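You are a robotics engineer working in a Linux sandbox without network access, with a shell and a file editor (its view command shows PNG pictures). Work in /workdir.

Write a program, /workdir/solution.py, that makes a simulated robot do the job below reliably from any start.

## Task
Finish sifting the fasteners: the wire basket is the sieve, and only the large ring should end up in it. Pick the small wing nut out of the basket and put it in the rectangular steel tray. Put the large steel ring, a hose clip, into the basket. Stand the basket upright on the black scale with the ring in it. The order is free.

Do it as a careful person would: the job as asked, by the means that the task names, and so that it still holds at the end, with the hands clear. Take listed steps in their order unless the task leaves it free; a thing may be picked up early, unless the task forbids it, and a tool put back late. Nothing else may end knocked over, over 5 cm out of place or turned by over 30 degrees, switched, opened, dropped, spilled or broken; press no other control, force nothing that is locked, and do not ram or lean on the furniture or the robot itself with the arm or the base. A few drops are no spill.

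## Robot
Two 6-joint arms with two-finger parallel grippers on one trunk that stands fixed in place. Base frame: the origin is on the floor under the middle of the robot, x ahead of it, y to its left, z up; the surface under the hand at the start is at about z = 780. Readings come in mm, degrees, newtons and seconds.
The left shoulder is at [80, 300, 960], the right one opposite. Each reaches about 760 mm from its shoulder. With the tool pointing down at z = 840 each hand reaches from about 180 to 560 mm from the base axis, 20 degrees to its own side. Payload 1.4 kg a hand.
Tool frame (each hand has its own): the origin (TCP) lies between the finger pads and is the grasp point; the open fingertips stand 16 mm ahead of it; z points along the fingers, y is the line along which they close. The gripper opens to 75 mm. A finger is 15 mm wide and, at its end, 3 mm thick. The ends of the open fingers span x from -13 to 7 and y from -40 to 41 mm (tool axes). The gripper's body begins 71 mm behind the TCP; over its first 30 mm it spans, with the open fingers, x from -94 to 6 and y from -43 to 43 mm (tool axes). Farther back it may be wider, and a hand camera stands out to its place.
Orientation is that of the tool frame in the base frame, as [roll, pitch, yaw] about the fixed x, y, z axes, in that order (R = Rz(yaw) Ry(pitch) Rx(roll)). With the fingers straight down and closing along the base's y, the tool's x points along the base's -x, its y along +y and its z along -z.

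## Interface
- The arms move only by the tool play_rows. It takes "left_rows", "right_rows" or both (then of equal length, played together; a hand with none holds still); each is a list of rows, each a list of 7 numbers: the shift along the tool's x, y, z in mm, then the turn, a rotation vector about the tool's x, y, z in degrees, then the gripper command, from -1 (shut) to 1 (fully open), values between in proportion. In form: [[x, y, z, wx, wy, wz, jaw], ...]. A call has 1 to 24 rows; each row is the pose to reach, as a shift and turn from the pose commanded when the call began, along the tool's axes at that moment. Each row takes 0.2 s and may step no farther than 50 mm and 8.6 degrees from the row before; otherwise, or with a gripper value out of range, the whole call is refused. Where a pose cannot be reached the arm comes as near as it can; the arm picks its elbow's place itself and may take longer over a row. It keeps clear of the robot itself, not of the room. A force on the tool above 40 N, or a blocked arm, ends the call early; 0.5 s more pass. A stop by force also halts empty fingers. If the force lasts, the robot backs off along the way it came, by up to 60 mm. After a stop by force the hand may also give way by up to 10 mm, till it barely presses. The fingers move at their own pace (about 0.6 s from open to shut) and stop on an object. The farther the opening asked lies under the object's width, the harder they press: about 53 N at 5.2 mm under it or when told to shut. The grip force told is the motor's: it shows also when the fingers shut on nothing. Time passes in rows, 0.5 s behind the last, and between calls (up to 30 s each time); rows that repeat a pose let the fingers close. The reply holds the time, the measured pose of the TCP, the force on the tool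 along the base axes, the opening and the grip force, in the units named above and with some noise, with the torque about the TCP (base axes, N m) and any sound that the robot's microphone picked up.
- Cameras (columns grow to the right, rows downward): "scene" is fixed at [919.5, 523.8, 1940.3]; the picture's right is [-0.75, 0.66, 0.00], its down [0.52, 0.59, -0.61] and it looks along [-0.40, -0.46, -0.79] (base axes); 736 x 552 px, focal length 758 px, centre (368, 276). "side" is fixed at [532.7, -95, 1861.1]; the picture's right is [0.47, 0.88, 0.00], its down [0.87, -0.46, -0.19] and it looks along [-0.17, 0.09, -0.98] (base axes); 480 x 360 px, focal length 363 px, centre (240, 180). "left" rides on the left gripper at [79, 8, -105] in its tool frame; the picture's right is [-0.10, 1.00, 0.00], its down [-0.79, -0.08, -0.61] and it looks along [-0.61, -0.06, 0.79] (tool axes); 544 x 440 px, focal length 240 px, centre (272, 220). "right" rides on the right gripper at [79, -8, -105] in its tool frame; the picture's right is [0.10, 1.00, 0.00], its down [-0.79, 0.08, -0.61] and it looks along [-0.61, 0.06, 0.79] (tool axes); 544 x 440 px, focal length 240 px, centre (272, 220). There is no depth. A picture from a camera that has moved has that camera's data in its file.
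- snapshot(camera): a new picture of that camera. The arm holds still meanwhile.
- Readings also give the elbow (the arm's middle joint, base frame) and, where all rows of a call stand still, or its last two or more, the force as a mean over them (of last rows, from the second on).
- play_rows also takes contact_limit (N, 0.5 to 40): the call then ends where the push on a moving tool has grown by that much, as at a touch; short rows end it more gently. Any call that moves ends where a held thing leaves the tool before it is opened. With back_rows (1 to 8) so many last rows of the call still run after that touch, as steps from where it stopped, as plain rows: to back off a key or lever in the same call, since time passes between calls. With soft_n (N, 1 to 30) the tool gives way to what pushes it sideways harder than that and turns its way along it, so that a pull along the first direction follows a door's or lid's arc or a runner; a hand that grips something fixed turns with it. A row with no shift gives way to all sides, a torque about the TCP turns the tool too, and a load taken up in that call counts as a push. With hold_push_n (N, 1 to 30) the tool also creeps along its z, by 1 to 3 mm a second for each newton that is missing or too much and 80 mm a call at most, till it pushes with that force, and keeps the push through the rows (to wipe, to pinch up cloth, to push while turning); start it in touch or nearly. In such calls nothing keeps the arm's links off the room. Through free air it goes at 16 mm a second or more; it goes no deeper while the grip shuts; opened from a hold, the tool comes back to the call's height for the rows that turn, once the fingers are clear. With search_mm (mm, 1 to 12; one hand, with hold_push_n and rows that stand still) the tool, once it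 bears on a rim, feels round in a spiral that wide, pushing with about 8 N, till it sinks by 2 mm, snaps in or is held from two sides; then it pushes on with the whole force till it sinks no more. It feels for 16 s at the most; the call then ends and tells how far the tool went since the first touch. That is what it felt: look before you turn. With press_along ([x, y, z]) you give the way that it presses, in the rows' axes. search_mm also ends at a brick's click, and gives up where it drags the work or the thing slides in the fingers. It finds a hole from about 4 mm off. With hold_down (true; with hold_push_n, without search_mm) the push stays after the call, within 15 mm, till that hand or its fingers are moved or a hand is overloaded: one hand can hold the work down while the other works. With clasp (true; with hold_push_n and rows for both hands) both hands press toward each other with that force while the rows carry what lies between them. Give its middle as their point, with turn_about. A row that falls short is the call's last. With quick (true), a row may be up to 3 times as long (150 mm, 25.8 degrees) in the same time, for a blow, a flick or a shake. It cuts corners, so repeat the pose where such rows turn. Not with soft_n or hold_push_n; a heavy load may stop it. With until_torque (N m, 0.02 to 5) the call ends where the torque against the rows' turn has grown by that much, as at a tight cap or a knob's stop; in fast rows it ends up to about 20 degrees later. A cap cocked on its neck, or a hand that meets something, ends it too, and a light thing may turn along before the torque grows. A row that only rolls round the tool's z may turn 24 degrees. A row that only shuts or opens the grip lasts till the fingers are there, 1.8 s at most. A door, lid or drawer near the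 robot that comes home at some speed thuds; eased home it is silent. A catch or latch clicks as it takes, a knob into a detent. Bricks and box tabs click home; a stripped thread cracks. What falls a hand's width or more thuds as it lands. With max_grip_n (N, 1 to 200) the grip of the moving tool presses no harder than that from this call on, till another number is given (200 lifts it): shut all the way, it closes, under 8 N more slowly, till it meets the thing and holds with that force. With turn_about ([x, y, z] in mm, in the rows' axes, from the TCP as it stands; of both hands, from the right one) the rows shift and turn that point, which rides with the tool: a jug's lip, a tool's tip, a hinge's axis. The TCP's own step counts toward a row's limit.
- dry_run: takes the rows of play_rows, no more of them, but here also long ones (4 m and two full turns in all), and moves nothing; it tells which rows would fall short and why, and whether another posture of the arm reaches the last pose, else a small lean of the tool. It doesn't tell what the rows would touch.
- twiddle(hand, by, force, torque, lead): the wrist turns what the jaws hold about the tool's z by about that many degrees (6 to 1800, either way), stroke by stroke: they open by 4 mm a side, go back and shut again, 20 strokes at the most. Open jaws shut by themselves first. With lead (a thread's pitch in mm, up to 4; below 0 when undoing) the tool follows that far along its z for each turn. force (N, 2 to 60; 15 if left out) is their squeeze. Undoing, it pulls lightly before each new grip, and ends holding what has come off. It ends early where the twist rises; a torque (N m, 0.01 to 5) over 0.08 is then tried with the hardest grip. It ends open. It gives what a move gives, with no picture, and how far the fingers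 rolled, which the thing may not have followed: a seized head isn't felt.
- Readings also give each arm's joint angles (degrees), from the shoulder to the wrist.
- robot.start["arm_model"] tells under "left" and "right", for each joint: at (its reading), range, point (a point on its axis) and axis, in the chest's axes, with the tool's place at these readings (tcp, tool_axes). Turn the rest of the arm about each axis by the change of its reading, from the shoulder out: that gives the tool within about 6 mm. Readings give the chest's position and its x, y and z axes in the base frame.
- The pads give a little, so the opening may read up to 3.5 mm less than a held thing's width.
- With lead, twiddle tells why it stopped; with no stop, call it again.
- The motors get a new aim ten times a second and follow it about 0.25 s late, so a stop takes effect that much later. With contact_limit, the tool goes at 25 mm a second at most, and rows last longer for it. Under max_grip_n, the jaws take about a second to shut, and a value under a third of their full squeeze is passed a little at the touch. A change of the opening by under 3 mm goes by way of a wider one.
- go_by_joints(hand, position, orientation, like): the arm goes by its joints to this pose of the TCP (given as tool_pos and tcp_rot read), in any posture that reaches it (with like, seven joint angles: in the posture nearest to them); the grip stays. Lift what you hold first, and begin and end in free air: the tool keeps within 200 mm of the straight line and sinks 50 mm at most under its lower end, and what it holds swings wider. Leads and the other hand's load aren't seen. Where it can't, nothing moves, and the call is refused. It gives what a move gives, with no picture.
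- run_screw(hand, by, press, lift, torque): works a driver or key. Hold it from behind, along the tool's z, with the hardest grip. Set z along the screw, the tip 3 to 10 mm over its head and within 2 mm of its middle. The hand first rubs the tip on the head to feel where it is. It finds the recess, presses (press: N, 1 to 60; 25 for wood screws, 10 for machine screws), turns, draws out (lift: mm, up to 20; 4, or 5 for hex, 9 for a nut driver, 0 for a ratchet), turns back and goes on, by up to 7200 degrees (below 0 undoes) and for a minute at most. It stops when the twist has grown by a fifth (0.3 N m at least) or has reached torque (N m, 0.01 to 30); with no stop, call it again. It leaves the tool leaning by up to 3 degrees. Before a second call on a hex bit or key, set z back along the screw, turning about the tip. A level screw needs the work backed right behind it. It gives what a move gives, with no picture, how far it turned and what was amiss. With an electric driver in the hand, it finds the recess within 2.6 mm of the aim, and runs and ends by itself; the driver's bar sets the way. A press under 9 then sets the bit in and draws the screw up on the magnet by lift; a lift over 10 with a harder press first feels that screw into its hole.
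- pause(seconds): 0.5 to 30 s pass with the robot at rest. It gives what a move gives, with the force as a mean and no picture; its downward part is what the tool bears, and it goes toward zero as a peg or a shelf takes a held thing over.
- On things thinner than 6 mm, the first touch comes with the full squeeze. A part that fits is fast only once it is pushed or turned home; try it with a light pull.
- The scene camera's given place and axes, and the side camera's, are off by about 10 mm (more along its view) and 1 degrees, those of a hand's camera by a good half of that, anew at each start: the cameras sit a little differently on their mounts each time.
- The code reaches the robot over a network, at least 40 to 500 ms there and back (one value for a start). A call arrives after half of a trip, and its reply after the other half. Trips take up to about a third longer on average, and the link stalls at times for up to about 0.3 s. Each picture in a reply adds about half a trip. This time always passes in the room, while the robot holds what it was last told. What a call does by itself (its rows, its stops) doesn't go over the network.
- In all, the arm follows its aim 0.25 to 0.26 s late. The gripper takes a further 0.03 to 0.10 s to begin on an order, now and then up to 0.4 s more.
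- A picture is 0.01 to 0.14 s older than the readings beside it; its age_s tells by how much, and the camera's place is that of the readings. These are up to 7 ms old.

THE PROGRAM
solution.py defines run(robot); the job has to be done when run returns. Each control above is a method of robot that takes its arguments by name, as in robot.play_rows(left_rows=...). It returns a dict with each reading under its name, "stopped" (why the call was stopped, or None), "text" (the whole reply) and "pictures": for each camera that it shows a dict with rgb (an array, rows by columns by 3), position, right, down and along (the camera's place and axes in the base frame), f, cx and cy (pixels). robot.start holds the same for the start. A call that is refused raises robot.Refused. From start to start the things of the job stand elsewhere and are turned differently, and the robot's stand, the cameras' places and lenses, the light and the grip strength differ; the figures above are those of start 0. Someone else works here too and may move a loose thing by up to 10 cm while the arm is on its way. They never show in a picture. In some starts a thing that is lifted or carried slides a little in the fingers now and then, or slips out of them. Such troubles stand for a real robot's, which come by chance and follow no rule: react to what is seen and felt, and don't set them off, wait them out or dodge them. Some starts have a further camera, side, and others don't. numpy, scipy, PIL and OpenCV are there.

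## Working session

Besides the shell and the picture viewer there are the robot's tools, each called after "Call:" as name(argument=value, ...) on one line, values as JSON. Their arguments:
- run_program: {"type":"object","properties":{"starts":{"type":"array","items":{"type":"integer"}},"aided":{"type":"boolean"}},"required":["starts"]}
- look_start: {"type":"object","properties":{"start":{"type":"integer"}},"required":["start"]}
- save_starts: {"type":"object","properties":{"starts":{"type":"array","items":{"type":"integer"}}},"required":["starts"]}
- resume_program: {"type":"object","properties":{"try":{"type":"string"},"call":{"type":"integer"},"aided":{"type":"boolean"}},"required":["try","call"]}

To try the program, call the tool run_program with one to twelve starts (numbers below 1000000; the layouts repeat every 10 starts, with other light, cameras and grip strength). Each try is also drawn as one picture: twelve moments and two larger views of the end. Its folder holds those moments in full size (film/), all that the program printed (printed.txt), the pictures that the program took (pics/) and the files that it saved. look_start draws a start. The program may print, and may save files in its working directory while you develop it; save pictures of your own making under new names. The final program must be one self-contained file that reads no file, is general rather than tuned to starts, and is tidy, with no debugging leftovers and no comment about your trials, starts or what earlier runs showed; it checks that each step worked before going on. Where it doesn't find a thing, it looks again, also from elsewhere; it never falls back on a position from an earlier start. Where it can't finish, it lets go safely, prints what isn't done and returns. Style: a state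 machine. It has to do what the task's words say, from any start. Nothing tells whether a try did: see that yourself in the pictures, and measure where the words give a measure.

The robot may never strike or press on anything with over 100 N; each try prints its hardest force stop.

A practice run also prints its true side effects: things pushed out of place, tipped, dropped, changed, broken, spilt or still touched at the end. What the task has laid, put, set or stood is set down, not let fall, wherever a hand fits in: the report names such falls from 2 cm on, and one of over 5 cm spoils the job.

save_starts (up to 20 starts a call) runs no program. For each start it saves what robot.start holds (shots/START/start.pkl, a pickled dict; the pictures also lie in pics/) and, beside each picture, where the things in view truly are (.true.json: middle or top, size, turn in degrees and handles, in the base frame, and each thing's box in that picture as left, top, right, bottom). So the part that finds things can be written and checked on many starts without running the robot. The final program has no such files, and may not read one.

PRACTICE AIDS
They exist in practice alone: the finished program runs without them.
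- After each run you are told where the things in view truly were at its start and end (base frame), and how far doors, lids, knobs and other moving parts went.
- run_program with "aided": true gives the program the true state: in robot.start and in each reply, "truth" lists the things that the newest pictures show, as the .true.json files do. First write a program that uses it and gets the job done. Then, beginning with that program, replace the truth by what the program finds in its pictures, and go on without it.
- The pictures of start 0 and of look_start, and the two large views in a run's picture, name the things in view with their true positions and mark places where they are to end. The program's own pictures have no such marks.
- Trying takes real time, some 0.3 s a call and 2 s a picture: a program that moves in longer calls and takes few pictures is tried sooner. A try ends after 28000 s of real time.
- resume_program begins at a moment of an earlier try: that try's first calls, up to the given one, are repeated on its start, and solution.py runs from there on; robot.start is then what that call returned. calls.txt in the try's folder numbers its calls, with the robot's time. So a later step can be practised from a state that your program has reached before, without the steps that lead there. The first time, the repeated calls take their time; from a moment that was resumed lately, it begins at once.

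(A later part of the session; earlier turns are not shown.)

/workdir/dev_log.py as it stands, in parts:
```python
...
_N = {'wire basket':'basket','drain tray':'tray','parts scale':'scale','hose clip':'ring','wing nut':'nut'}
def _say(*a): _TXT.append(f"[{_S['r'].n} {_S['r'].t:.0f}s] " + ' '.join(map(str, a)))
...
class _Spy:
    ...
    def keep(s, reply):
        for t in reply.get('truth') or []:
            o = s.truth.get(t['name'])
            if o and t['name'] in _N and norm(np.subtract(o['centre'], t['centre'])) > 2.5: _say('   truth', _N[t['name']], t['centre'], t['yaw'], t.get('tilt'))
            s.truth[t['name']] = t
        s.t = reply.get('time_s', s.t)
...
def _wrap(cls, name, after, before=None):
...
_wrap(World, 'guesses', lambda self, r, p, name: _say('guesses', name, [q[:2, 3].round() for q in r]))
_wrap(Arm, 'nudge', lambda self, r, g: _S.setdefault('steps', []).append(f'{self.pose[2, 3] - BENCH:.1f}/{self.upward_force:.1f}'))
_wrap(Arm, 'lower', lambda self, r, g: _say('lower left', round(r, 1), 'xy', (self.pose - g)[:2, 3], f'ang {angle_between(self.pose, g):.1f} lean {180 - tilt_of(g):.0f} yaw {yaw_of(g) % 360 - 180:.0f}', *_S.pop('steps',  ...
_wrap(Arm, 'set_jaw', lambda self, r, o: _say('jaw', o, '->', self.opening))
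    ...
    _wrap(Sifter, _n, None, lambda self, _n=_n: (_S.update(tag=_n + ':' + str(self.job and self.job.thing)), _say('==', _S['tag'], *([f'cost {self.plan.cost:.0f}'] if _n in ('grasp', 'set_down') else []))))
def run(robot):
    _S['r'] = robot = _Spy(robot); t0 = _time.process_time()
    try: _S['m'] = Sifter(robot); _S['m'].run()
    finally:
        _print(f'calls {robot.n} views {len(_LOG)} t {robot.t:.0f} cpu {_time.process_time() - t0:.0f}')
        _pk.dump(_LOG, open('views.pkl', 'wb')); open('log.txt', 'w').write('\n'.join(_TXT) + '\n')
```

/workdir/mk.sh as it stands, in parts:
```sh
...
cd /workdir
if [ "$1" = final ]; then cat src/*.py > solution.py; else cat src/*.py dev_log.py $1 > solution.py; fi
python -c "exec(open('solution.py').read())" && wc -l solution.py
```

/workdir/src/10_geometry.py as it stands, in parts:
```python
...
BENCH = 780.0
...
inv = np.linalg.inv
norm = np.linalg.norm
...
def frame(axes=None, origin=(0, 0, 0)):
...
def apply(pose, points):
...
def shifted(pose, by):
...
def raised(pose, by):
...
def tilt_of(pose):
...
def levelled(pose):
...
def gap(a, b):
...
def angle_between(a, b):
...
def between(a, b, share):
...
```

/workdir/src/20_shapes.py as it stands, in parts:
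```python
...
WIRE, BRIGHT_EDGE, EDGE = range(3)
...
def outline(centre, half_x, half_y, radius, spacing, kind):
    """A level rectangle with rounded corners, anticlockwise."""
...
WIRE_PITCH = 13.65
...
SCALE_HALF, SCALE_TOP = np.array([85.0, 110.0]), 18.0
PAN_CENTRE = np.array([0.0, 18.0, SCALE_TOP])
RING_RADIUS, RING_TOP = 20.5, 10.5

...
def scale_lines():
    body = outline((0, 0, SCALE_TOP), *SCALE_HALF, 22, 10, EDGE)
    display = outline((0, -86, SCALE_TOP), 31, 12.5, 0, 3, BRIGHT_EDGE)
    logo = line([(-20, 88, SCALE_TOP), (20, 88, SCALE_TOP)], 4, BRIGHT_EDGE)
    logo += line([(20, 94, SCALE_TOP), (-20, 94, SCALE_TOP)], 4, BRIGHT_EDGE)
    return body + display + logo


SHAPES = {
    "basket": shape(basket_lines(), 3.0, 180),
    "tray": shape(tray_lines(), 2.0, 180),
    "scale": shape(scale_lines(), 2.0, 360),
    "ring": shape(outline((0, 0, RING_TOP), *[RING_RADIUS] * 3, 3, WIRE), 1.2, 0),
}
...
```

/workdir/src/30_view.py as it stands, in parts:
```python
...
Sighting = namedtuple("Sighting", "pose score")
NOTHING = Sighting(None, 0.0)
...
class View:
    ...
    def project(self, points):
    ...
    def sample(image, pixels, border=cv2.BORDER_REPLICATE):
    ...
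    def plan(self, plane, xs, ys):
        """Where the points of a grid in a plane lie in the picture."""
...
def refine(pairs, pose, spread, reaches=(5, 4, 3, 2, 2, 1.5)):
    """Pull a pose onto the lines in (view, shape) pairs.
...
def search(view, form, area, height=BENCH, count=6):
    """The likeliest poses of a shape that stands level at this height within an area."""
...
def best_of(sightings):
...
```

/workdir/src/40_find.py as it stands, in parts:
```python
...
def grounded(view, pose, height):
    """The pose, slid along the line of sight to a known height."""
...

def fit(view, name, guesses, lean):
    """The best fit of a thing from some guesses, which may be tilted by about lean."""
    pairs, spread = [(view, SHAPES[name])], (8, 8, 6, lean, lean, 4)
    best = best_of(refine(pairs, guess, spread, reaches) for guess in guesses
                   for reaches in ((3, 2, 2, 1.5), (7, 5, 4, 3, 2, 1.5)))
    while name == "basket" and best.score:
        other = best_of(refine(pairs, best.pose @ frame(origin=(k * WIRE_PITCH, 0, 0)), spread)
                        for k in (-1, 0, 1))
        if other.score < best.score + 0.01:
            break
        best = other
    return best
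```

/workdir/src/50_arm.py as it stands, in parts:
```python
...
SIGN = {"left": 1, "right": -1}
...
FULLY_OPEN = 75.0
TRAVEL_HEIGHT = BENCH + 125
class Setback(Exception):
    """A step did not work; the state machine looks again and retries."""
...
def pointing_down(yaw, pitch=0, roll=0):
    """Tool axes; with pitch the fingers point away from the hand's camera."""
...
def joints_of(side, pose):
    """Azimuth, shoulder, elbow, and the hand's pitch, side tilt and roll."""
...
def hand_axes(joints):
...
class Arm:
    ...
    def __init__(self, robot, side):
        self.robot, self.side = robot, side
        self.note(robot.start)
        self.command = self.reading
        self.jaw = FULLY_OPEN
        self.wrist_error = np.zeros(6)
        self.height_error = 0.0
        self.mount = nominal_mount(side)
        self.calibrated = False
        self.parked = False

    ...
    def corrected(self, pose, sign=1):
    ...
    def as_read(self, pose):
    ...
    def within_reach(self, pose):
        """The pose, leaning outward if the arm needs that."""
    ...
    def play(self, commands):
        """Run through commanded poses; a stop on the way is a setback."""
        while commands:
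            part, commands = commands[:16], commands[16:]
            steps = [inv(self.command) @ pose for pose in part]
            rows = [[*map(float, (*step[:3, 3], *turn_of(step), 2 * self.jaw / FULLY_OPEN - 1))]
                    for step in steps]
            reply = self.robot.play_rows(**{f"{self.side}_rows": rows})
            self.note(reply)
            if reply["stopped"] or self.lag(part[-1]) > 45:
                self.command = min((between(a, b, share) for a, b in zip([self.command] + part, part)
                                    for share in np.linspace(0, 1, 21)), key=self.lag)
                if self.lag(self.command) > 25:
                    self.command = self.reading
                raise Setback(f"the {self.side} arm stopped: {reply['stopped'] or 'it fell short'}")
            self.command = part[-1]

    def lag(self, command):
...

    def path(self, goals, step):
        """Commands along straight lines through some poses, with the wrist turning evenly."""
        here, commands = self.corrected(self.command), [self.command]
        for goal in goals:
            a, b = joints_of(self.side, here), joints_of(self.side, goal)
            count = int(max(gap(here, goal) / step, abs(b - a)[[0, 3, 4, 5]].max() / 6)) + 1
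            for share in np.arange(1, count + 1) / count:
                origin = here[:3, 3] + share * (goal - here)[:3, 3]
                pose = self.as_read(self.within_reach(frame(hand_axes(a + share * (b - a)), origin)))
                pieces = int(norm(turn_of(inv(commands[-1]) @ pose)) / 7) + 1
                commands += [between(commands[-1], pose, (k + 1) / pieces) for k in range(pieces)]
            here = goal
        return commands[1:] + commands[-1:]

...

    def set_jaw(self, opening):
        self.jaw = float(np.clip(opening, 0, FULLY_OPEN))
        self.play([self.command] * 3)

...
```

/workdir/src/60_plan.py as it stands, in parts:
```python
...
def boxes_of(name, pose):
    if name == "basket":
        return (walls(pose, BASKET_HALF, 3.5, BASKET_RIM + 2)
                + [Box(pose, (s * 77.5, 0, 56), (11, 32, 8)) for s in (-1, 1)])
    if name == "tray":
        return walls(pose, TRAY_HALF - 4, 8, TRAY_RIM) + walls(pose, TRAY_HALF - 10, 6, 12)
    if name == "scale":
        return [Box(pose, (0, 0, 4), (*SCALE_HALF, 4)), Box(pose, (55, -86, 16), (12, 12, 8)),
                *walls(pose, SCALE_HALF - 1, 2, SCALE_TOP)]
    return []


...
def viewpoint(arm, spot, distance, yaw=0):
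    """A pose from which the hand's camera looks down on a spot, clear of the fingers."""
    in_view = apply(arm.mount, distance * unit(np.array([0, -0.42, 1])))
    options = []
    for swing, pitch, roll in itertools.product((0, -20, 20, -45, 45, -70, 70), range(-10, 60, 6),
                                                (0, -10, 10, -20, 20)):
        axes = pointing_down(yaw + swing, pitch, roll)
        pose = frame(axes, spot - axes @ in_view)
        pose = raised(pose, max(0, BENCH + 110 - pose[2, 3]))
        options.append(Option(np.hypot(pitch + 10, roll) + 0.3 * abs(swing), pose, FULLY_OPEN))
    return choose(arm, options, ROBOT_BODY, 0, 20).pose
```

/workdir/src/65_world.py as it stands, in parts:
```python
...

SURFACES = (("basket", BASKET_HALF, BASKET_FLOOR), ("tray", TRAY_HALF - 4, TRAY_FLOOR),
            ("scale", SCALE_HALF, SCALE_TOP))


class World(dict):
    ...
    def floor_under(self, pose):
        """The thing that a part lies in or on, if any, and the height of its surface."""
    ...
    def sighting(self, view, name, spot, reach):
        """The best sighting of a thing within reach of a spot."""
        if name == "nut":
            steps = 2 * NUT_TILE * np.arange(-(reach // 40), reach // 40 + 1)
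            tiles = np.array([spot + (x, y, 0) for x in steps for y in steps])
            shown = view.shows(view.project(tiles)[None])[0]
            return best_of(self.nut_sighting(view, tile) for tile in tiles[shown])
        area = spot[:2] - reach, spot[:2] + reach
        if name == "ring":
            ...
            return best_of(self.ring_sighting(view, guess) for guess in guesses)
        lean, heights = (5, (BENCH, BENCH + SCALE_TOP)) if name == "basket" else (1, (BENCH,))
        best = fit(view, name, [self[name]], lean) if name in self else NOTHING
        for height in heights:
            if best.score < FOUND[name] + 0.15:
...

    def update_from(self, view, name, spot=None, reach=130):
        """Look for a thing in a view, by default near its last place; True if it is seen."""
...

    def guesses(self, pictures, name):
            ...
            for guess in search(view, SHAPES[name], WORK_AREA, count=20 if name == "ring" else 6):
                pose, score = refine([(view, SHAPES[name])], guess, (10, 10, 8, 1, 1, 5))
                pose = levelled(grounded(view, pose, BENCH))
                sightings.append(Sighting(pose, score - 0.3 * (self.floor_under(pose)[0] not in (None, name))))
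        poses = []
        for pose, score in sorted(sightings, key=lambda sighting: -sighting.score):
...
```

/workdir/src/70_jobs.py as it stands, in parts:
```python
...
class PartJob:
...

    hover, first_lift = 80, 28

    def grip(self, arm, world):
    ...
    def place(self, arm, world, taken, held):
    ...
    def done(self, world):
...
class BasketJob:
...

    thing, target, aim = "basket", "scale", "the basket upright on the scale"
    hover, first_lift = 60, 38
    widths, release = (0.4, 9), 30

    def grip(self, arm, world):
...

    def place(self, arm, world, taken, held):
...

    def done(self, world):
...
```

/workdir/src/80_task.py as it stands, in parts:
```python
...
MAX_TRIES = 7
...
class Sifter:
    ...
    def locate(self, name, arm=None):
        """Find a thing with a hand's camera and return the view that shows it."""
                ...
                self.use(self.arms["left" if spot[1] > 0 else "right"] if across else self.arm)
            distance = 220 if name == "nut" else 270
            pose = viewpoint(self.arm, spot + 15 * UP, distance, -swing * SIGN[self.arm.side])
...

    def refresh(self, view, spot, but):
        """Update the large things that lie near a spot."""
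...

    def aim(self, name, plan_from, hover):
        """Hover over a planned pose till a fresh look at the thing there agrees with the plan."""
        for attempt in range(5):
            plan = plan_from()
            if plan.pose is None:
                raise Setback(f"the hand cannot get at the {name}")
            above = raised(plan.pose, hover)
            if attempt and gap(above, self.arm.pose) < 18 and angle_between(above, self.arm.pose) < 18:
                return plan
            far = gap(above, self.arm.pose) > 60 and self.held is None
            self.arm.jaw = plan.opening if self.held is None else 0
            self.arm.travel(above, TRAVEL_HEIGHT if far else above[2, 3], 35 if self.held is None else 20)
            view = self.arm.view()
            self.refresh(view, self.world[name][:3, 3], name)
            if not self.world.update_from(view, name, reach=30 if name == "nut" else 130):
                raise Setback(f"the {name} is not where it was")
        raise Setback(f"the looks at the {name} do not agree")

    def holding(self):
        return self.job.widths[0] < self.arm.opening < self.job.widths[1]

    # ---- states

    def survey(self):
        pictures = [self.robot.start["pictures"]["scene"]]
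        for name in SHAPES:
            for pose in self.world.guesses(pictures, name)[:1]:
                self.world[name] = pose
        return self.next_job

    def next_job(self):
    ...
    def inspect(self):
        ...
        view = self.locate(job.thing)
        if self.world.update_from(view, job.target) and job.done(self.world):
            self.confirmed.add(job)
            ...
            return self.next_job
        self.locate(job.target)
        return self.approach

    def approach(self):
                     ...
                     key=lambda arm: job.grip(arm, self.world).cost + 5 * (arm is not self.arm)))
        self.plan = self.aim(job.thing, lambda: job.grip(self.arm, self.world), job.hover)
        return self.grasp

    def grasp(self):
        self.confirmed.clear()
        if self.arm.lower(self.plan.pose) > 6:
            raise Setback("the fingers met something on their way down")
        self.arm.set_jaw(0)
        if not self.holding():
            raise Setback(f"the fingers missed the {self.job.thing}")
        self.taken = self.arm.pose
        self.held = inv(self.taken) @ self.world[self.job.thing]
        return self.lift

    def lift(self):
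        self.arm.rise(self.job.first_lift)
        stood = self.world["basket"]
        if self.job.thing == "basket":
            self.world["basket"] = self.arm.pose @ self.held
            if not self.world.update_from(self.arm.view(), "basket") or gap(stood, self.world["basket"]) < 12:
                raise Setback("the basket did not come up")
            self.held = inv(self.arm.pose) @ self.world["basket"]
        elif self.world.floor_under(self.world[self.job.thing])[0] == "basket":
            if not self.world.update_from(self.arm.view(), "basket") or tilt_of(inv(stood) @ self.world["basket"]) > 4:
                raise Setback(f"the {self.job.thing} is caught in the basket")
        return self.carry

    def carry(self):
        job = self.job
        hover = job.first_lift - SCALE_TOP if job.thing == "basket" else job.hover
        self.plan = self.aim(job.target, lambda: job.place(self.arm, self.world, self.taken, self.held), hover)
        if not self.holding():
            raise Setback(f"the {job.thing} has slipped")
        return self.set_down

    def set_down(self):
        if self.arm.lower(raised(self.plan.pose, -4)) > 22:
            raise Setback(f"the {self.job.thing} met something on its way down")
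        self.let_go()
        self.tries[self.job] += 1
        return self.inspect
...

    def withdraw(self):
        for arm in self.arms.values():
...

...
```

View /workdir/view/a.png

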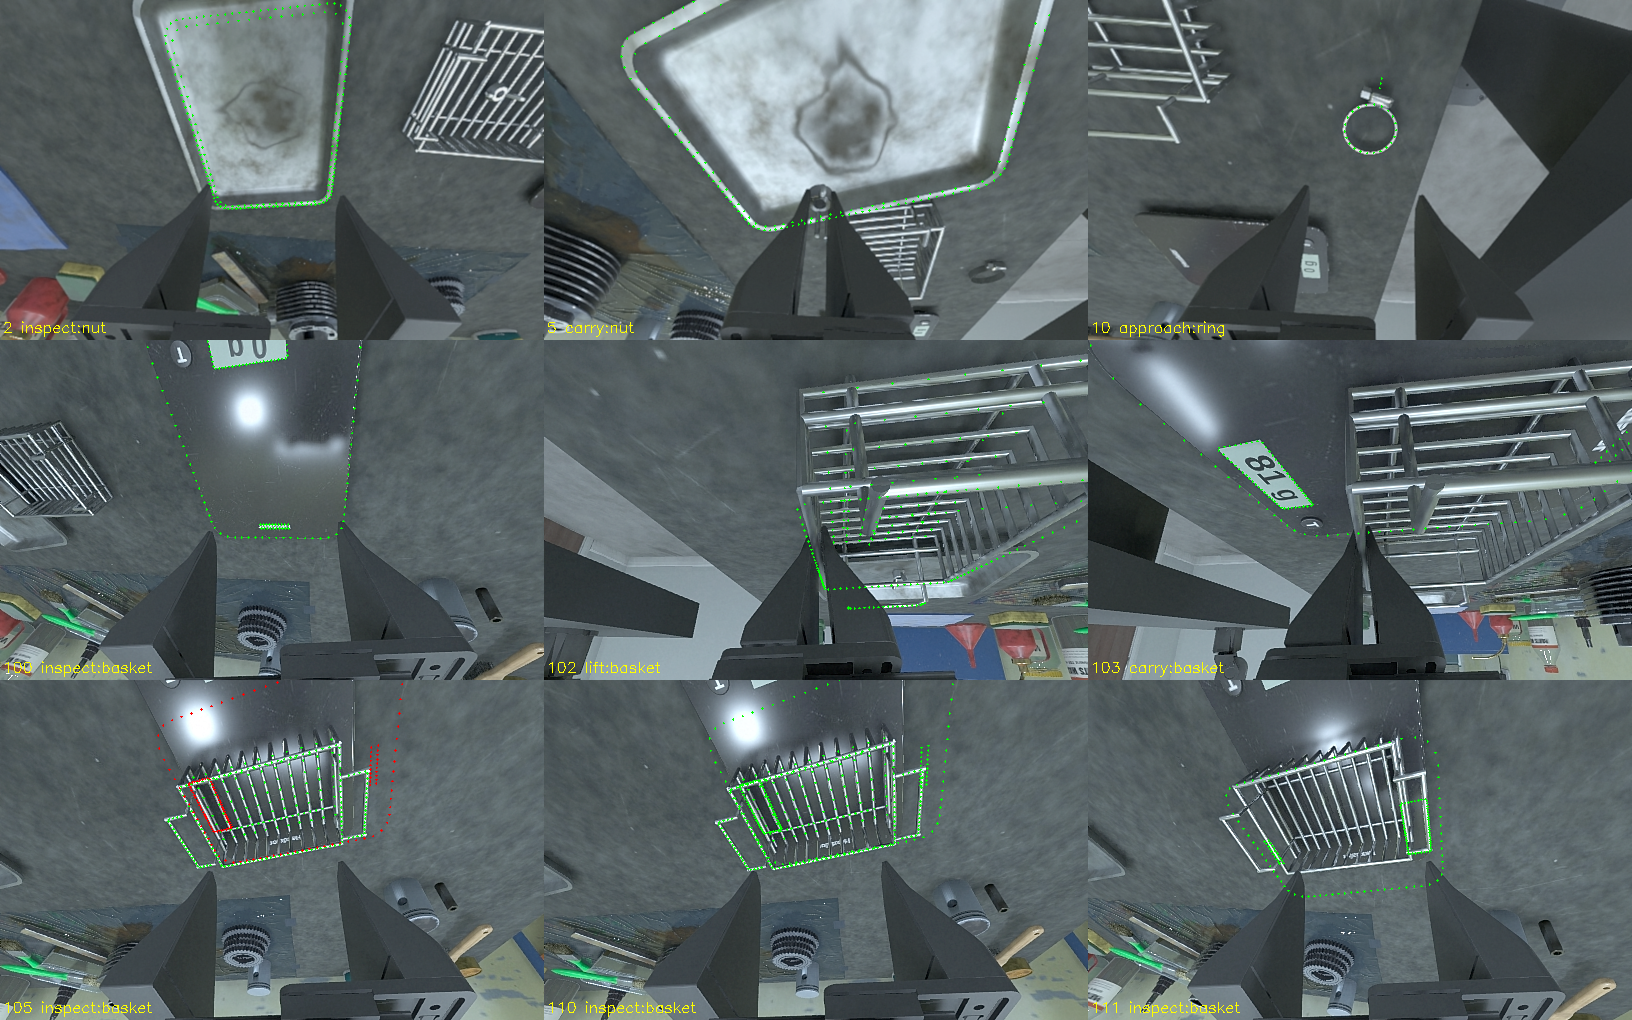

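```bash
cd /workdir && cat > ed.py <<'EOF'
def sub(f,a,b):
    f='/workdir/src/'+f if f[0].isdigit() else f
    s=open(f).read(); assert s.count(a)==1,(f,a,s.count(a)); open(f,'w').write(s.replace(a,b))
def cut(f,a,b,new):
    f='/workdir/src/'+f if f[0].isdigit() else f
    s=open(f).read(); i=s.index(a); j=s.index(b,i+1) if b else len(s); open(f,'w').write(s[:i]+new+s[j:])
EOF
python - <<'EOF'
from ed import *
cut('50_arm.py','            if reply["stopped"] or self.lag','                raise Setback','''            if reply["stopped"] or self.lag(part[-1]) > 60:
                self.command = self.reading
''')
cut('50_arm.py','    def path(self','    def set_jaw','''    def path(self, here, goals, step):
        """Commands along straight lines through some poses, with the wrist turning evenly."""
        commands = [self.as_read(here)]
        for goal in goals:
            a, b = joints_of(self.side, here), joints_of(self.side, goal)
            count = int(max(gap(here, goal) / step, abs(b - a)[[0, 3, 4, 5]].max() / 6)) + 1
            for share in np.arange(1, count + 1) / count:
                origin = here[:3, 3] + share * (goal - here)[:3, 3]
                pose = self.as_read(self.within_reach(frame(hand_axes(a + share * (b - a)), origin)))
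                pieces = int(angle_between(commands[-1], pose) / 7) + 1
                commands += [between(commands[-1], pose, (k + 1) / pieces) for k in range(pieces)]
            here = goal
        return commands[1:]

    def travel(self, goal):
        """With an empty hand, go up to a safe height, across, and down to the goal."""
        self.parked = False
        here = self.corrected(self.command)
        over = [raised(pose, TRAVEL_HEIGHT - pose[2, 3]) for pose in (here, goal)
                if pose[2, 3] < TRAVEL_HEIGHT]
        self.play(self.path(here, [*over, goal, goal], 35))

    def park(self):
        if not self.parked:
            self.travel(frame(pointing_down(0), (240, 400 * SIGN[self.side], 1010)))
            self.parked = True

    def nudge(self, goal, step=8):
        """Go straight to the goal in short legs, each corrected by the sag found after the last."""
        here = frame(self.corrected(self.command)[:3, :3], self.pose[:3, 3])
        wanted = self.path(here, [goal], step)
        for leg in np.array_split(wanted, (len(wanted) + 3) // 4):
            self.play([shifted(pose, (self.command - self.reading)[:3, 3]) for pose in leg])

    def glide(self, goal, step=18):
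        for _ in range(3):
            self.nudge(goal, step)
            if self.pose[2, 3] > goal[2, 3] - 4 and gap(self.pose, goal) < 12:
                break

    def rise_to(self, height):
        if self.pose[2, 3] < height - 4:
            self.glide(frame(self.corrected(self.command)[:3, :3], (*self.pose[:2, 3], height)), 13)

    def lower(self, goal, within=1.0):
        """Sink in short steps to the goal, or till something bears the hand; the height left."""
        free = np.inf
        for step in range(20):
            error = (goal - self.pose)[:3, 3]
            if -error[2] < within or self.upward_force > free + self.weight + 3.5:
                break
            if step:
                free = min(free + 0.3, self.upward_force)
            sink = np.clip(within - 0.6 * error[2], 1.5, 18)
            self.nudge(frame(goal[:3, :3], self.pose[:3, 3] + (*0.8 * error[:2], -sink)))
        return self.pose[2, 3] - goal[2, 3]

''')
sub('50_arm.py',"        self.jaw = FULLY_OPEN\n","        self.jaw = FULLY_OPEN\n        self.weight = 0.0\n")
cut('40_find.py','def fit(',None,'''def display_is_lit(view, scale):
    inside, outside = (view.sample(view.log, view.project(apply(scale, np.array(
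        outline(DISPLAY_CENTRE, *(DISPLAY_HALF + margin), 0, 4, EDGE))[None, :, :3])))
        for margin in (-3, 4))
    return np.percentile(inside, 30) > np.percentile(outside, 60) + 0.3


def attempt(view, name, guess, spread, reaches=(5, 4, 3, 2, 2, 1.5)):
    sighting = refine([(view, SHAPES[name])], guess, spread, reaches)
    return NOTHING if name == "scale" and not display_is_lit(view, sighting.pose) else sighting


def fit(view, name, guesses, lean):
    """The best fit of a thing from some guesses, which may be tilted by about lean."""
    spread = (8, 8, 2 * lean, lean, lean, 4)
    best = best_of(attempt(view, name, guess, spread, reaches) for guess in guesses
                   for reaches in ((3, 2, 2, 1.5), (7, 5, 4, 3, 2, 1.5)))
    while name == "basket" and best.score:
        other = best_of(attempt(view, name, best.pose @ frame(origin=(k * WIRE_PITCH, 0, 0)), spread)
                        for k in (-1, 0, 1))
        if other.score < best.score + 0.01:
            break
        best = other
    return best


''')
sub('20_shapes.py','RING_RADIUS, RING_TOP','DISPLAY_CENTRE, DISPLAY_HALF = (0, -86, SCALE_TOP), np.array([31.0, 12.5])\nRING_RADIUS, RING_TOP')
sub('20_shapes.py','outline((0, -86, SCALE_TOP), 31, 12.5, 0,','outline(DISPLAY_CENTRE, *DISPLAY_HALF, 0,')
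cut('65_world.py','        lean, heights =','    def update_from','''        if name == "basket":
            best = fit(view, name, [self[name]] if name in self else [], 4)
            for height in (BENCH, BENCH + SCALE_TOP):
                if best.score < 0.6:
                    best = best_of([best, fit(view, name, search(view, SHAPES[name], area, height), 4)])
            return best
        pose, score = fit(view, name, search(view, SHAPES[name], area) + [self.get(name, frame())], 0.3)
        return Sighting(levelled(grounded(view, pose, BENCH)), score) if score else NOTHING

''')
sub('65_world.py','''                pose, score = refine([(view, SHAPES[name])], guess, (10, 10, 8, 1, 1, 5))
                pose = levelled(grounded(view, pose, BENCH))
                sightings.append(Sighting(pose, score - 0.3 * (self.floor_under(pose)[0] not in (None, name))))
''','''                pose, score = attempt(view, name, guess, (10, 10, 8, 1, 1, 5))
                if score:
                    pose = levelled(grounded(view, pose, BENCH))
                    taken = self.floor_under(pose)[0] not in (None, name)
                    sightings.append(Sighting(pose, score - 0.3 * taken))
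''')
sub('60_plan.py','[0, -0.42, 1]','[0, -0.38, 1]')
sub('70_jobs.py','    hover, first_lift = 80, 28\n','    hover, first_lift, carry_hover, weight = 80, 22, 80, 0.0\n')
sub('70_jobs.py','    hover, first_lift = 60, 38\n','    hover, first_lift, carry_hover, weight = 60, 42, 24, 3.0\n')
sub('70_jobs.py','''TRAY_FLOOR
''','''TRAY_FLOOR
    leeway = 30
''')
sub('70_jobs.py','''BASKET_FLOOR
''','''BASKET_FLOOR
    leeway = 10
''')
sub('70_jobs.py','''    widths, release = (0.4, 9), 30
''','''    widths, release, leeway = (1, 9), 30, 10
''')
sub('80_task.py','distance = 220 if name == "nut" else 270','distance = {"nut": 220, "ring": 250}.get(name, 340)')
cut('80_task.py','    def aim(self','    def holding','''    def aim(self, name, plan_from, hover):
        """Hover over a planned pose till a fresh look at the thing there agrees with the plan."""
        arm = self.arm
        for looks in range(5):
            self.plan = plan_from()
            if self.plan.pose is None:
                raise Setback(f"the hand cannot get at the {name}")
            above = raised(self.plan.pose, hover)
            if looks and gap(above, arm.pose) < 18 and angle_between(above, arm.pose) < 18:
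                return
            if self.held is None:
                arm.jaw = self.plan.opening
                arm.travel(above)
            else:
                arm.rise_to(above[2, 3])
                arm.glide(above)
            if not self.sees(name):
                raise Setback(f"the {name} is not where it was")
        raise Setback(f"the looks at the {name} do not agree")

    def sees(self, name):
        view = self.arm.view()
        self.refresh(view, self.world[name][:3, 3], name)
        return self.world.update_from(view, name, reach=30 if name == "nut" else 130)

    def has_moved(self, name, leeway):
        was = self.world[name]
        return self.sees(name) and norm((self.world[name] - was)[:2, 3]) > leeway

''')
sub('80_task.py','''        if self.world.update_from(view, job.target) and job.done(self.world):''','''        both_seen = self.world.update_from(view, job.target)
        if both_seen and job.done(self.world):''')
sub('80_task.py','''        self.locate(job.target)
''','''        if not both_seen:
            self.locate(job.target)
''')
cut('80_task.py','        self.plan = self.aim(job.thing','    def withdraw','''        self.aim(job.thing, lambda: job.grip(self.arm, self.world), job.hover)
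        return self.grasp

    def grasp(self):
        job, arm = self.job, self.arm
        self.confirmed.clear()
        arm.lower(raised(self.plan.pose, 0.55 * job.hover), 6)
        if self.has_moved(job.thing, 8):
            raise Setback(f"the {job.thing} has moved")
        if arm.lower(self.plan.pose) > 6:
            raise Setback("the fingers met something on their way down")
        arm.set_jaw(0)
        if not self.holding():
            raise Setback(f"the fingers missed the {job.thing}")
        self.taken = arm.pose
        self.held = inv(self.taken) @ self.world[job.thing]
        arm.weight = job.weight
        return self.lift

    def lift(self):
        job, arm, world = self.job, self.arm, self.world
        stood = world["basket"]
        arm.rise_to(self.taken[2, 3] + job.first_lift)
        if job.thing == "basket":
            world["basket"] = arm.pose @ self.held
            if self.sees("basket"):
                self.held = inv(arm.pose) @ world["basket"]
        elif world.floor_under(world[job.thing])[0] == "basket":
            if not self.sees("basket") or tilt_of(inv(stood) @ world["basket"]) > 4:
                raise Setback(f"the {job.thing} is caught in the basket")
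        return self.carry

    def carry(self):
        job = self.job
        self.aim(job.target, lambda: job.place(self.arm, self.world, self.taken, self.held),
                 job.carry_hover)
        if not self.holding():
            raise Setback(f"the {job.thing} has slipped")
        return self.set_down

    def set_down(self):
        job = self.job
        self.tries[job] += 1
        for height, within in ((0.55 * job.carry_hover, 6), (-4, 1)):
            left = self.arm.lower(raised(self.plan.pose, height), within)
            if self.has_moved(job.target, job.leeway) and self.tries[job] < MAX_TRIES:
                return self.carry
        if left > 22:
            raise Setback(f"the {job.thing} met something on its way down")
        self.let_go()
        return self.inspect

    def let_go(self):
        arm = self.arm
        if self.held is not None:
            pose = arm.pose @ self.held
            self.world[self.job.thing] = pose if self.holding() else raised(pose, BENCH - pose[2, 3])
            self.held, arm.weight = None, 0.0
        if arm.jaw == 0:
            arm.set_jaw(max(self.job.release, arm.opening + 10))
        arm.rise_to(BENCH + 105)
        arm.jaw = FULLY_OPEN

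    def recover(self):
        """Put back what is still held, get clear, and start the job afresh."""
        job, arm = self.job, self.arm
        if self.held is not None and self.holding() and self.taken is not None:
            taken, self.taken = self.taken, None
            if norm((arm.pose - taken)[:2, 3]) > 20:
                above = raised(taken, max(job.first_lift, job.carry_hover))
                arm.rise_to(above[2, 3])
                arm.glide(above)
            arm.lower(raised(taken, -4))
        self.let_go()
        if self.tries[job] > MAX_TRIES:
            self.abandoned.add(job)
            return self.next_job
        return self.inspect

''')
sub('dev_log.py',"norm(np.subtract(o['centre'], t['centre'])) > 2.5:","norm(np.subtract(o['centre'], t['centre'])) > 2.5 and not (_S['m'].held is not None and _N[t['name']] in (_S['m'].job.thing, 'ring' * (_S['m'].job.thing == 'basket')) and not reply['stopped']):")
sub('dev_log.py',"_wrap(Arm, 'nudge', lambda self, r, g: _S.setdefault('steps', []).append(f'{self.pose[2, 3] - BENCH:.1f}/{self.upward_force:.1f}'))","_wrap(Arm, 'play', lambda self, r, *g: _S.setdefault('steps', []).append(f'{self.pose[2, 3] - BENCH:.1f}/{self.upward_force:.1f}'))\n_wrap(Arm, 'glide', lambda self, r, g, *a: _say('glide err', (self.pose - g)[:3, 3], *_S.pop('steps', [])), lambda *a: _S.pop('steps', 0))")
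sub('dev_log.py',"lambda self, r, g: _say('lower left'","lambda self, r, g, *a: _say('lower left'")
sub('dev_log.py',"- 180:.0f}', *_S.pop('steps', [])))","- 180:.0f}', *_S.pop('steps', [])), lambda *a: _S.pop('steps', 0))")
sub('dev_log.py',"def run(robot):","MAX_TRIES = 4\ndef run(robot):")
EOF
./mk.sh
```

```text
1294 solution.py
```

Call:
run_program(starts=[0,1,2,3,4,5], aided=true)

```text
start 0: the program ran to its end; ended at 263 s after 176 calls; force stops 0; side effects: none; picture: runs/010_start0/film.png
truly, at the start (base frame, mm): wing nut middle [450.0, -50.0, 798.0], turned -90.0 degrees; drain tray middle [501.0, -278.0, 791.0], turned 10.0 degrees; hose clip middle [322.0, -34.0, 786.0], turned -12.0 degrees; wire basket middle [450.0, -50.0, 811.0], turned -90.0 degrees; parts scale pan top [488.0, 170.0, 798.0], turned -90.0 degrees; parts scale tare button middle [384.0, 115.0, 799.0], slid to -0.0 (shut 0.0, open 2.0); parts scale middle [470.0, 170.0, 789.0], turned -90.0 degrees
truly, at the end (base frame, mm): wing nut middle [501.0, -280.0, 794.0], turned -90.0 degrees; drain tray middle [501.0, -278.0, 791.0], turned 10.0 degrees; hose clip middle [486.0, 172.0, 812.0], turned -91.0 degrees; wire basket middle [492.0, 171.0, 829.0], turned -89.0 degrees; parts scale pan top [488.0, 170.0, 798.0], turned -90.0 degrees; parts scale tare button middle [384.0, 115.0, 799.0], slid to -0.0 (shut 0.0, open 2.0); parts scale middle [470.0, 170.0, 789.0], turned -90.0 degrees; vice jaw middle [270.0, -790.0, 850.0], slid to 0.0 (shut 0.0, open 80.0); vice screw bar middle [195.0, -790.0, 826.0], turned to 0.0 degrees (shut 0.0, open 200.0)
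truly, parts that move: parts scale tare button slides from 0 (shut) to 2 (open) mm: -0 at the start, -0 to -0 on the way, -0 at the end; vice jaw slides from 0 (shut) to 80 (open) mm: 0 at the start, 0 to 0 on the way, 0 at the end; vice screw bar turns from 0 (shut) to 200 (open) degrees: 0 at the start, 0 to 0 on the way, 0 at the end
[176] done: the wing nut in the tray
[176] done: the ring in the basket
[176] done: the basket upright on the scale
calls 176 views 41 t 263 cpu 35

start 1: the program ran to its end; ended at 244 s after 149 calls; force stops 0; side effects: none; picture: runs/010_start1/film.png
truly, at the start (base frame, mm): wing nut middle [450.0, 0.0, 798.0], turned -90.0 degrees; drain tray middle [372.0, -209.0, 791.0], turned -174.0 degrees; hose clip middle [326.0, -25.0, 786.0], turned 17.0 degrees; wire basket middle [450.0, 0.0, 811.0], turned -90.0 degrees; parts scale pan top [488.0, 220.0, 798.0], turned -90.0 degrees; parts scale middle [470.0, 220.0, 789.0], turned -90.0 degrees; parts scale tare button middle [384.0, 165.0, 799.0], slid to -0.0 (shut 0.0, open 2.0); sooty piston middle [695.0, 450.0, 819.0], turned -50.0 degrees; gudgeon pin middle [690.0, 510.0, 805.0], turned -90.0 degrees; rusty flat bar middle [818.0, -240.0, 785.0], turned -152.0 degrees; rag middle [658.0, -652.0, 783.0], its own corners [[547.0, -552.0, 783.0], [556.0, -756.0, 783.0], [761.0, -748.0, 783.0], [753.0, -544.0, 784.0]], 100% lying open
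truly, at the end (base frame, mm): wing nut middle [372.0, -208.0, 794.0], turned -91.0 degrees; drain tray middle [372.0, -209.0, 791.0], turned -175.0 degrees; hose clip middle [489.0, 226.0, 812.0], turned -94.0 degrees; wire basket middle [489.0, 223.0, 829.0], turned -89.0 degrees; parts scale pan top [488.0, 220.0, 798.0], turned -90.0 degrees; parts scale tare button middle [384.0, 165.0, 799.0], slid to -0.0 (shut 0.0, open 2.0); parts scale middle [470.0, 220.0, 789.0], turned -90.0 degrees; vice jaw middle [270.0, -740.0, 850.0], slid to 0.0 (shut 0.0, open 80.0); vice screw bar middle [195.0, -740.0, 826.0], turned to 0.0 degrees (shut 0.0, open 200.0)
truly, parts that move: parts scale tare button slides from 0 (shut) to 2 (open) mm: -0 at the start, -0 to -0 on the way, -0 at the end; vice jaw slides from 0 (shut) to 80 (open) mm: 0 at the start, 0 to 0 on the way, 0 at the end; vice screw bar turns from 0 (shut) to 200 (open) degrees: 0 at the start, 0 to 0 on the way, 0 at the end
[149] done: the wing nut in the tray
[149] done: the ring in the basket
[149] done: the basket upright on the scale
calls 149 views 35 t 244 cpu 30

start 2: the program ran to its end; ended at 203 s after 127 calls; force stops 0; side effects: none; picture: runs/010_start2/film.png
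truly, at the start (base frame, mm): wing nut middle [400.0, 0.0, 798.0], turned -90.0 degrees; drain tray middle [333.0, -258.0, 791.0], turned -103.0 degrees; hose clip middle [255.0, -47.0, 786.0], turned -2.0 degrees; wire basket middle [400.0, 0.0, 811.0], turned -90.0 degrees; parts scale pan top [438.0, 220.0, 798.0], turned -90.0 degrees; parts scale middle [420.0, 220.0, 789.0], turned -90.0 degrees; parts scale tare button middle [334.0, 165.0, 799.0], slid to -0.0 (shut 0.0, open 2.0); sooty piston middle [645.0, 450.0, 819.0], turned -50.0 degrees; top spares chest drawer middle [388.0, 470.0, 537.0], slid to 0.0 (shut 0.0, open 315.0); smallest gear middle [780.0, 156.0, 825.0], turned -62.0 degrees; largest gear middle [775.0, 160.0, 786.0], turned -80.0 degrees; small gear middle [780.0, 157.0, 812.0], turned -85.0 degrees; large gear middle [781.0, 159.0, 799.0], turned -40.0 degrees
truly, at the end (base frame, mm): wing nut middle [332.0, -260.0, 794.0], turned -105.0 degrees; drain tray middle [333.0, -258.0, 791.0], turned -103.0 degrees; hose clip middle [437.0, 218.0, 812.0], turned -91.0 degrees; wire basket middle [442.0, 219.0, 829.0], turned -89.0 degrees; parts scale pan top [438.0, 220.0, 798.0], turned -90.0 degrees; parts scale tare button middle [334.0, 165.0, 799.0], slid to -0.0 (shut 0.0, open 2.0); parts scale middle [420.0, 220.0, 789.0], turned -90.0 degrees; vice jaw middle [220.0, -740.0, 850.0], slid to 0.0 (shut 0.0, open 80.0); vice screw bar middle [145.0, -740.0, 826.0], turned to 0.0 degrees (shut 0.0, open 200.0); sooty piston middle [645.0, 450.0, 819.0], turned -50.0 degrees
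truly, parts that move: parts scale tare button slides from 0 (shut) to 2 (open) mm: -0 at the start, -0 to -0 on the way, -0 at the end; top spares chest drawer slides from 0 (shut) to 315 (open) mm: 0 at the start, 0 to 0 on the way, 0 at the end; vice jaw slides from 0 (shut) to 80 (open) mm: 0 at the start, 0 to 0 on the way, 0 at the end; vice screw bar turns from 0 (shut) to 200 (open) degrees: 0 at the start, 0 to 0 on the way, 0 at the end
[127] done: the wing nut in the tray
[127] done: the ring in the basket
[127] done: the basket upright on the scale
calls 127 views 30 t 203 cpu 28

start 3: the program ran to its end; ended at 222 s after 161 calls; force stops 0; side effects: none; picture: runs/010_start3/film.png
truly, at the start (base frame, mm): wing nut middle [500.0, 50.0, 798.0], turned -90.0 degrees; drain tray middle [464.0, -224.0, 791.0], turned -166.0 degrees; hose clip middle [375.0, -16.0, 786.0], turned -85.0 degrees; wire basket middle [500.0, 50.0, 811.0], turned -90.0 degrees; parts scale pan top [538.0, 270.0, 798.0], turned -90.0 degrees; parts scale tare button middle [434.0, 215.0, 799.0], slid to -0.0 (shut 0.0, open 2.0); parts scale middle [520.0, 270.0, 789.0], turned -90.0 degrees; vice jaw middle [320.0, -690.0, 850.0], slid to 0.0 (shut 0.0, open 80.0); rag middle [708.0, -602.0, 783.0], its own corners [[597.0, -502.0, 783.0], [606.0, -706.0, 783.0], [811.0, -698.0, 783.0], [803.0, -494.0, 784.0]], 100% lying open
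truly, at the end (base frame, mm): wing nut middle [466.0, -229.0, 794.0], turned -97.0 degrees; drain tray middle [468.0, -224.0, 791.0], turned -166.0 degrees; hose clip middle [533.0, 274.0, 812.0], turned -77.0 degrees; wire basket middle [538.0, 273.0, 829.0], turned -89.0 degrees; parts scale pan top [538.0, 270.0, 798.0], turned -90.0 degrees; parts scale tare button middle [434.0, 215.0, 799.0], slid to -0.0 (shut 0.0, open 2.0); vice jaw middle [320.0, -690.0, 850.0], slid to 0.0 (shut 0.0, open 80.0); vice screw bar middle [245.0, -690.0, 826.0], turned to 0.0 degrees (shut 0.0, open 200.0); parts scale middle [520.0, 270.0, 789.0], turned -90.0 degrees
truly, parts that move: parts scale tare button slides from 0 (shut) to 2 (open) mm: -0 at the start, -0 to -0 on the way, -0 at the end; vice jaw slides from 0 (shut) to 80 (open) mm: 0 at the start, 0 to 0 on the way, 0 at the end; vice screw bar turns from 0 (shut) to 200 (open) degrees: 0 at the start, 0 to 0 on the way, 0 at the end
[20] approach: the looks at the nut do not agree
[161] done: the wing nut in the tray
[161] done: the ring in the basket
[161] done: the basket upright on the scale
calls 161 views 38 t 222 cpu 36

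start 4: the program ran to its end; ended at 216 s after 135 calls; force stops 0; side effects: none; picture: runs/010_start4/film.png
truly, at the start (base frame, mm): wing nut middle [450.0, -50.0, 798.0], turned -90.0 degrees; drain tray middle [493.0, -321.0, 791.0], turned 62.0 degrees; hose clip middle [294.0, 144.0, 786.0], turned -154.0 degrees; wire basket middle [450.0, -50.0, 811.0], turned -90.0 degrees; parts scale pan top [488.0, 170.0, 798.0], turned -90.0 degrees; parts scale tare button middle [384.0, 115.0, 799.0], slid to -0.0 (shut 0.0, open 2.0); parts scale middle [470.0, 170.0, 789.0], turned -90.0 degrees; sooty piston middle [695.0, 400.0, 819.0], turned -50.0 degrees
truly, at the end (base frame, mm): wing nut middle [494.0, -324.0, 794.0], turned -105.0 degrees; drain tray middle [493.0, -321.0, 791.0], turned 62.0 degrees; hose clip middle [490.0, 174.0, 812.0], turned -100.0 degrees; wire basket middle [490.0, 172.0, 829.0], turned -89.0 degrees; parts scale pan top [488.0, 170.0, 798.0], turned -90.0 degrees; parts scale tare button middle [384.0, 115.0, 799.0], slid to -0.0 (shut 0.0, open 2.0); parts scale middle [470.0, 170.0, 789.0], turned -90.0 degrees; vice jaw middle [269.0, -790.0, 850.0], slid to 0.0 (shut 0.0, open 80.0); vice screw bar middle [195.0, -790.0, 826.0], turned to 0.0 degrees (shut 0.0, open 200.0)
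truly, parts that move: parts scale tare button slides from 0 (shut) to 2 (open) mm: -0 at the start, -0 to -0 on the way, -0 at the end; vice jaw slides from 0 (shut) to 80 (open) mm: 0 at the start, 0 to 0 on the way, 0 at the end; vice screw bar turns from 0 (shut) to 200 (open) degrees: 0 at the start, 0 to 0 on the way, 0 at the end
[135] done: the wing nut in the tray
[135] done: the ring in the basket
[135] done: the basket upright on the scale
calls 135 views 31 t 216 cpu 29

start 5: the program ran to its end; ended at 417 s after 283 calls; force stops 0; side effects: hose clip was dropped, not set down; hose clip was let fall 8 cm into its place; picture: runs/010_start5/film.png
truly, at the start (base frame, mm): wing nut middle [400.0, 0.0, 798.0], turned -90.0 degrees; drain tray middle [438.0, -259.0, 791.0], turned -97.0 degrees; hose clip middle [252.0, 161.0, 786.0], turned -22.0 degrees; wire basket middle [400.0, 0.0, 811.0], turned -90.0 degrees; parts scale pan top [438.0, 220.0, 798.0], turned -90.0 degrees; parts scale tare button middle [334.0, 165.0, 799.0], slid to -0.0 (shut 0.0, open 2.0); parts scale middle [420.0, 220.0, 789.0], turned -90.0 degrees; rusty flat bar middle [768.0, -240.0, 785.0], turned -152.0 degrees; pale bristled brush middle [793.0, -274.0, 841.0], turned 54.0 degrees; dark bristled brush middle [815.0, -401.0, 786.0], turned 163.0 degrees; rag middle [608.0, -652.0, 783.0], its own corners [[497.0, -552.0, 783.0], [506.0, -756.0, 783.0], [711.0, -748.0, 783.0], [703.0, -544.0, 784.0]], 100% lying open
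truly, at the end (base frame, mm): wing nut middle [439.0, -262.0, 794.0], turned -90.0 degrees; drain tray middle [438.0, -259.0, 791.0], turned -97.0 degrees; hose clip middle [338.0, 131.0, 798.0], turned 176.0 degrees; wire basket middle [419.0, -10.0, 811.0], turned -92.0 degrees; parts scale pan top [438.0, 220.0, 798.0], turned -90.0 degrees; parts scale tare button middle [334.0, 165.0, 799.0], slid to -0.0 (shut 0.0, open 2.0); parts scale middle [420.0, 220.0, 789.0], turned -90.0 degrees; vice jaw middle [220.0, -740.0, 850.0], slid to 0.0 (shut 0.0, open 80.0); vice screw bar middle [145.0, -740.0, 826.0], turned to 0.0 degrees (shut 0.0, open 200.0); sooty piston middle [645.0, 450.0, 819.0], turned -50.0 degrees
truly, parts that move: parts scale tare button slides from 0 (shut) to 2 (open) mm: -0 at the start, -0 to -0 on the way, -0 at the end; vice jaw slides from 0 (shut) to 80 (open) mm: 0 at the start, 0 to 0 on the way, 0 at the end; vice screw bar turns from 0 (shut) to 200 (open) degrees: 0 at the start, 0 to 0 on the way, 0 at the end
[65] grasp: the fingers missed the ring
[89] carry: the left arm stopped: stopped in row 4 (left hand): the held thing left the tool; the commanded pose is now the measured one
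[97] approach: the ring is not where it was
[105] approach: the ring is not where it was
[131] carry: the scale is not where it was
[172] carry: the scale is not where it was
[218] carry: the scale is not where it was
[260] carry: the scale is not where it was
[283] done: the wing nut in the tray
[283] NOT done: the ring in the basket
[283] NOT done: the basket upright on the scale
calls 283 views 63 t 417 cpu 63
```

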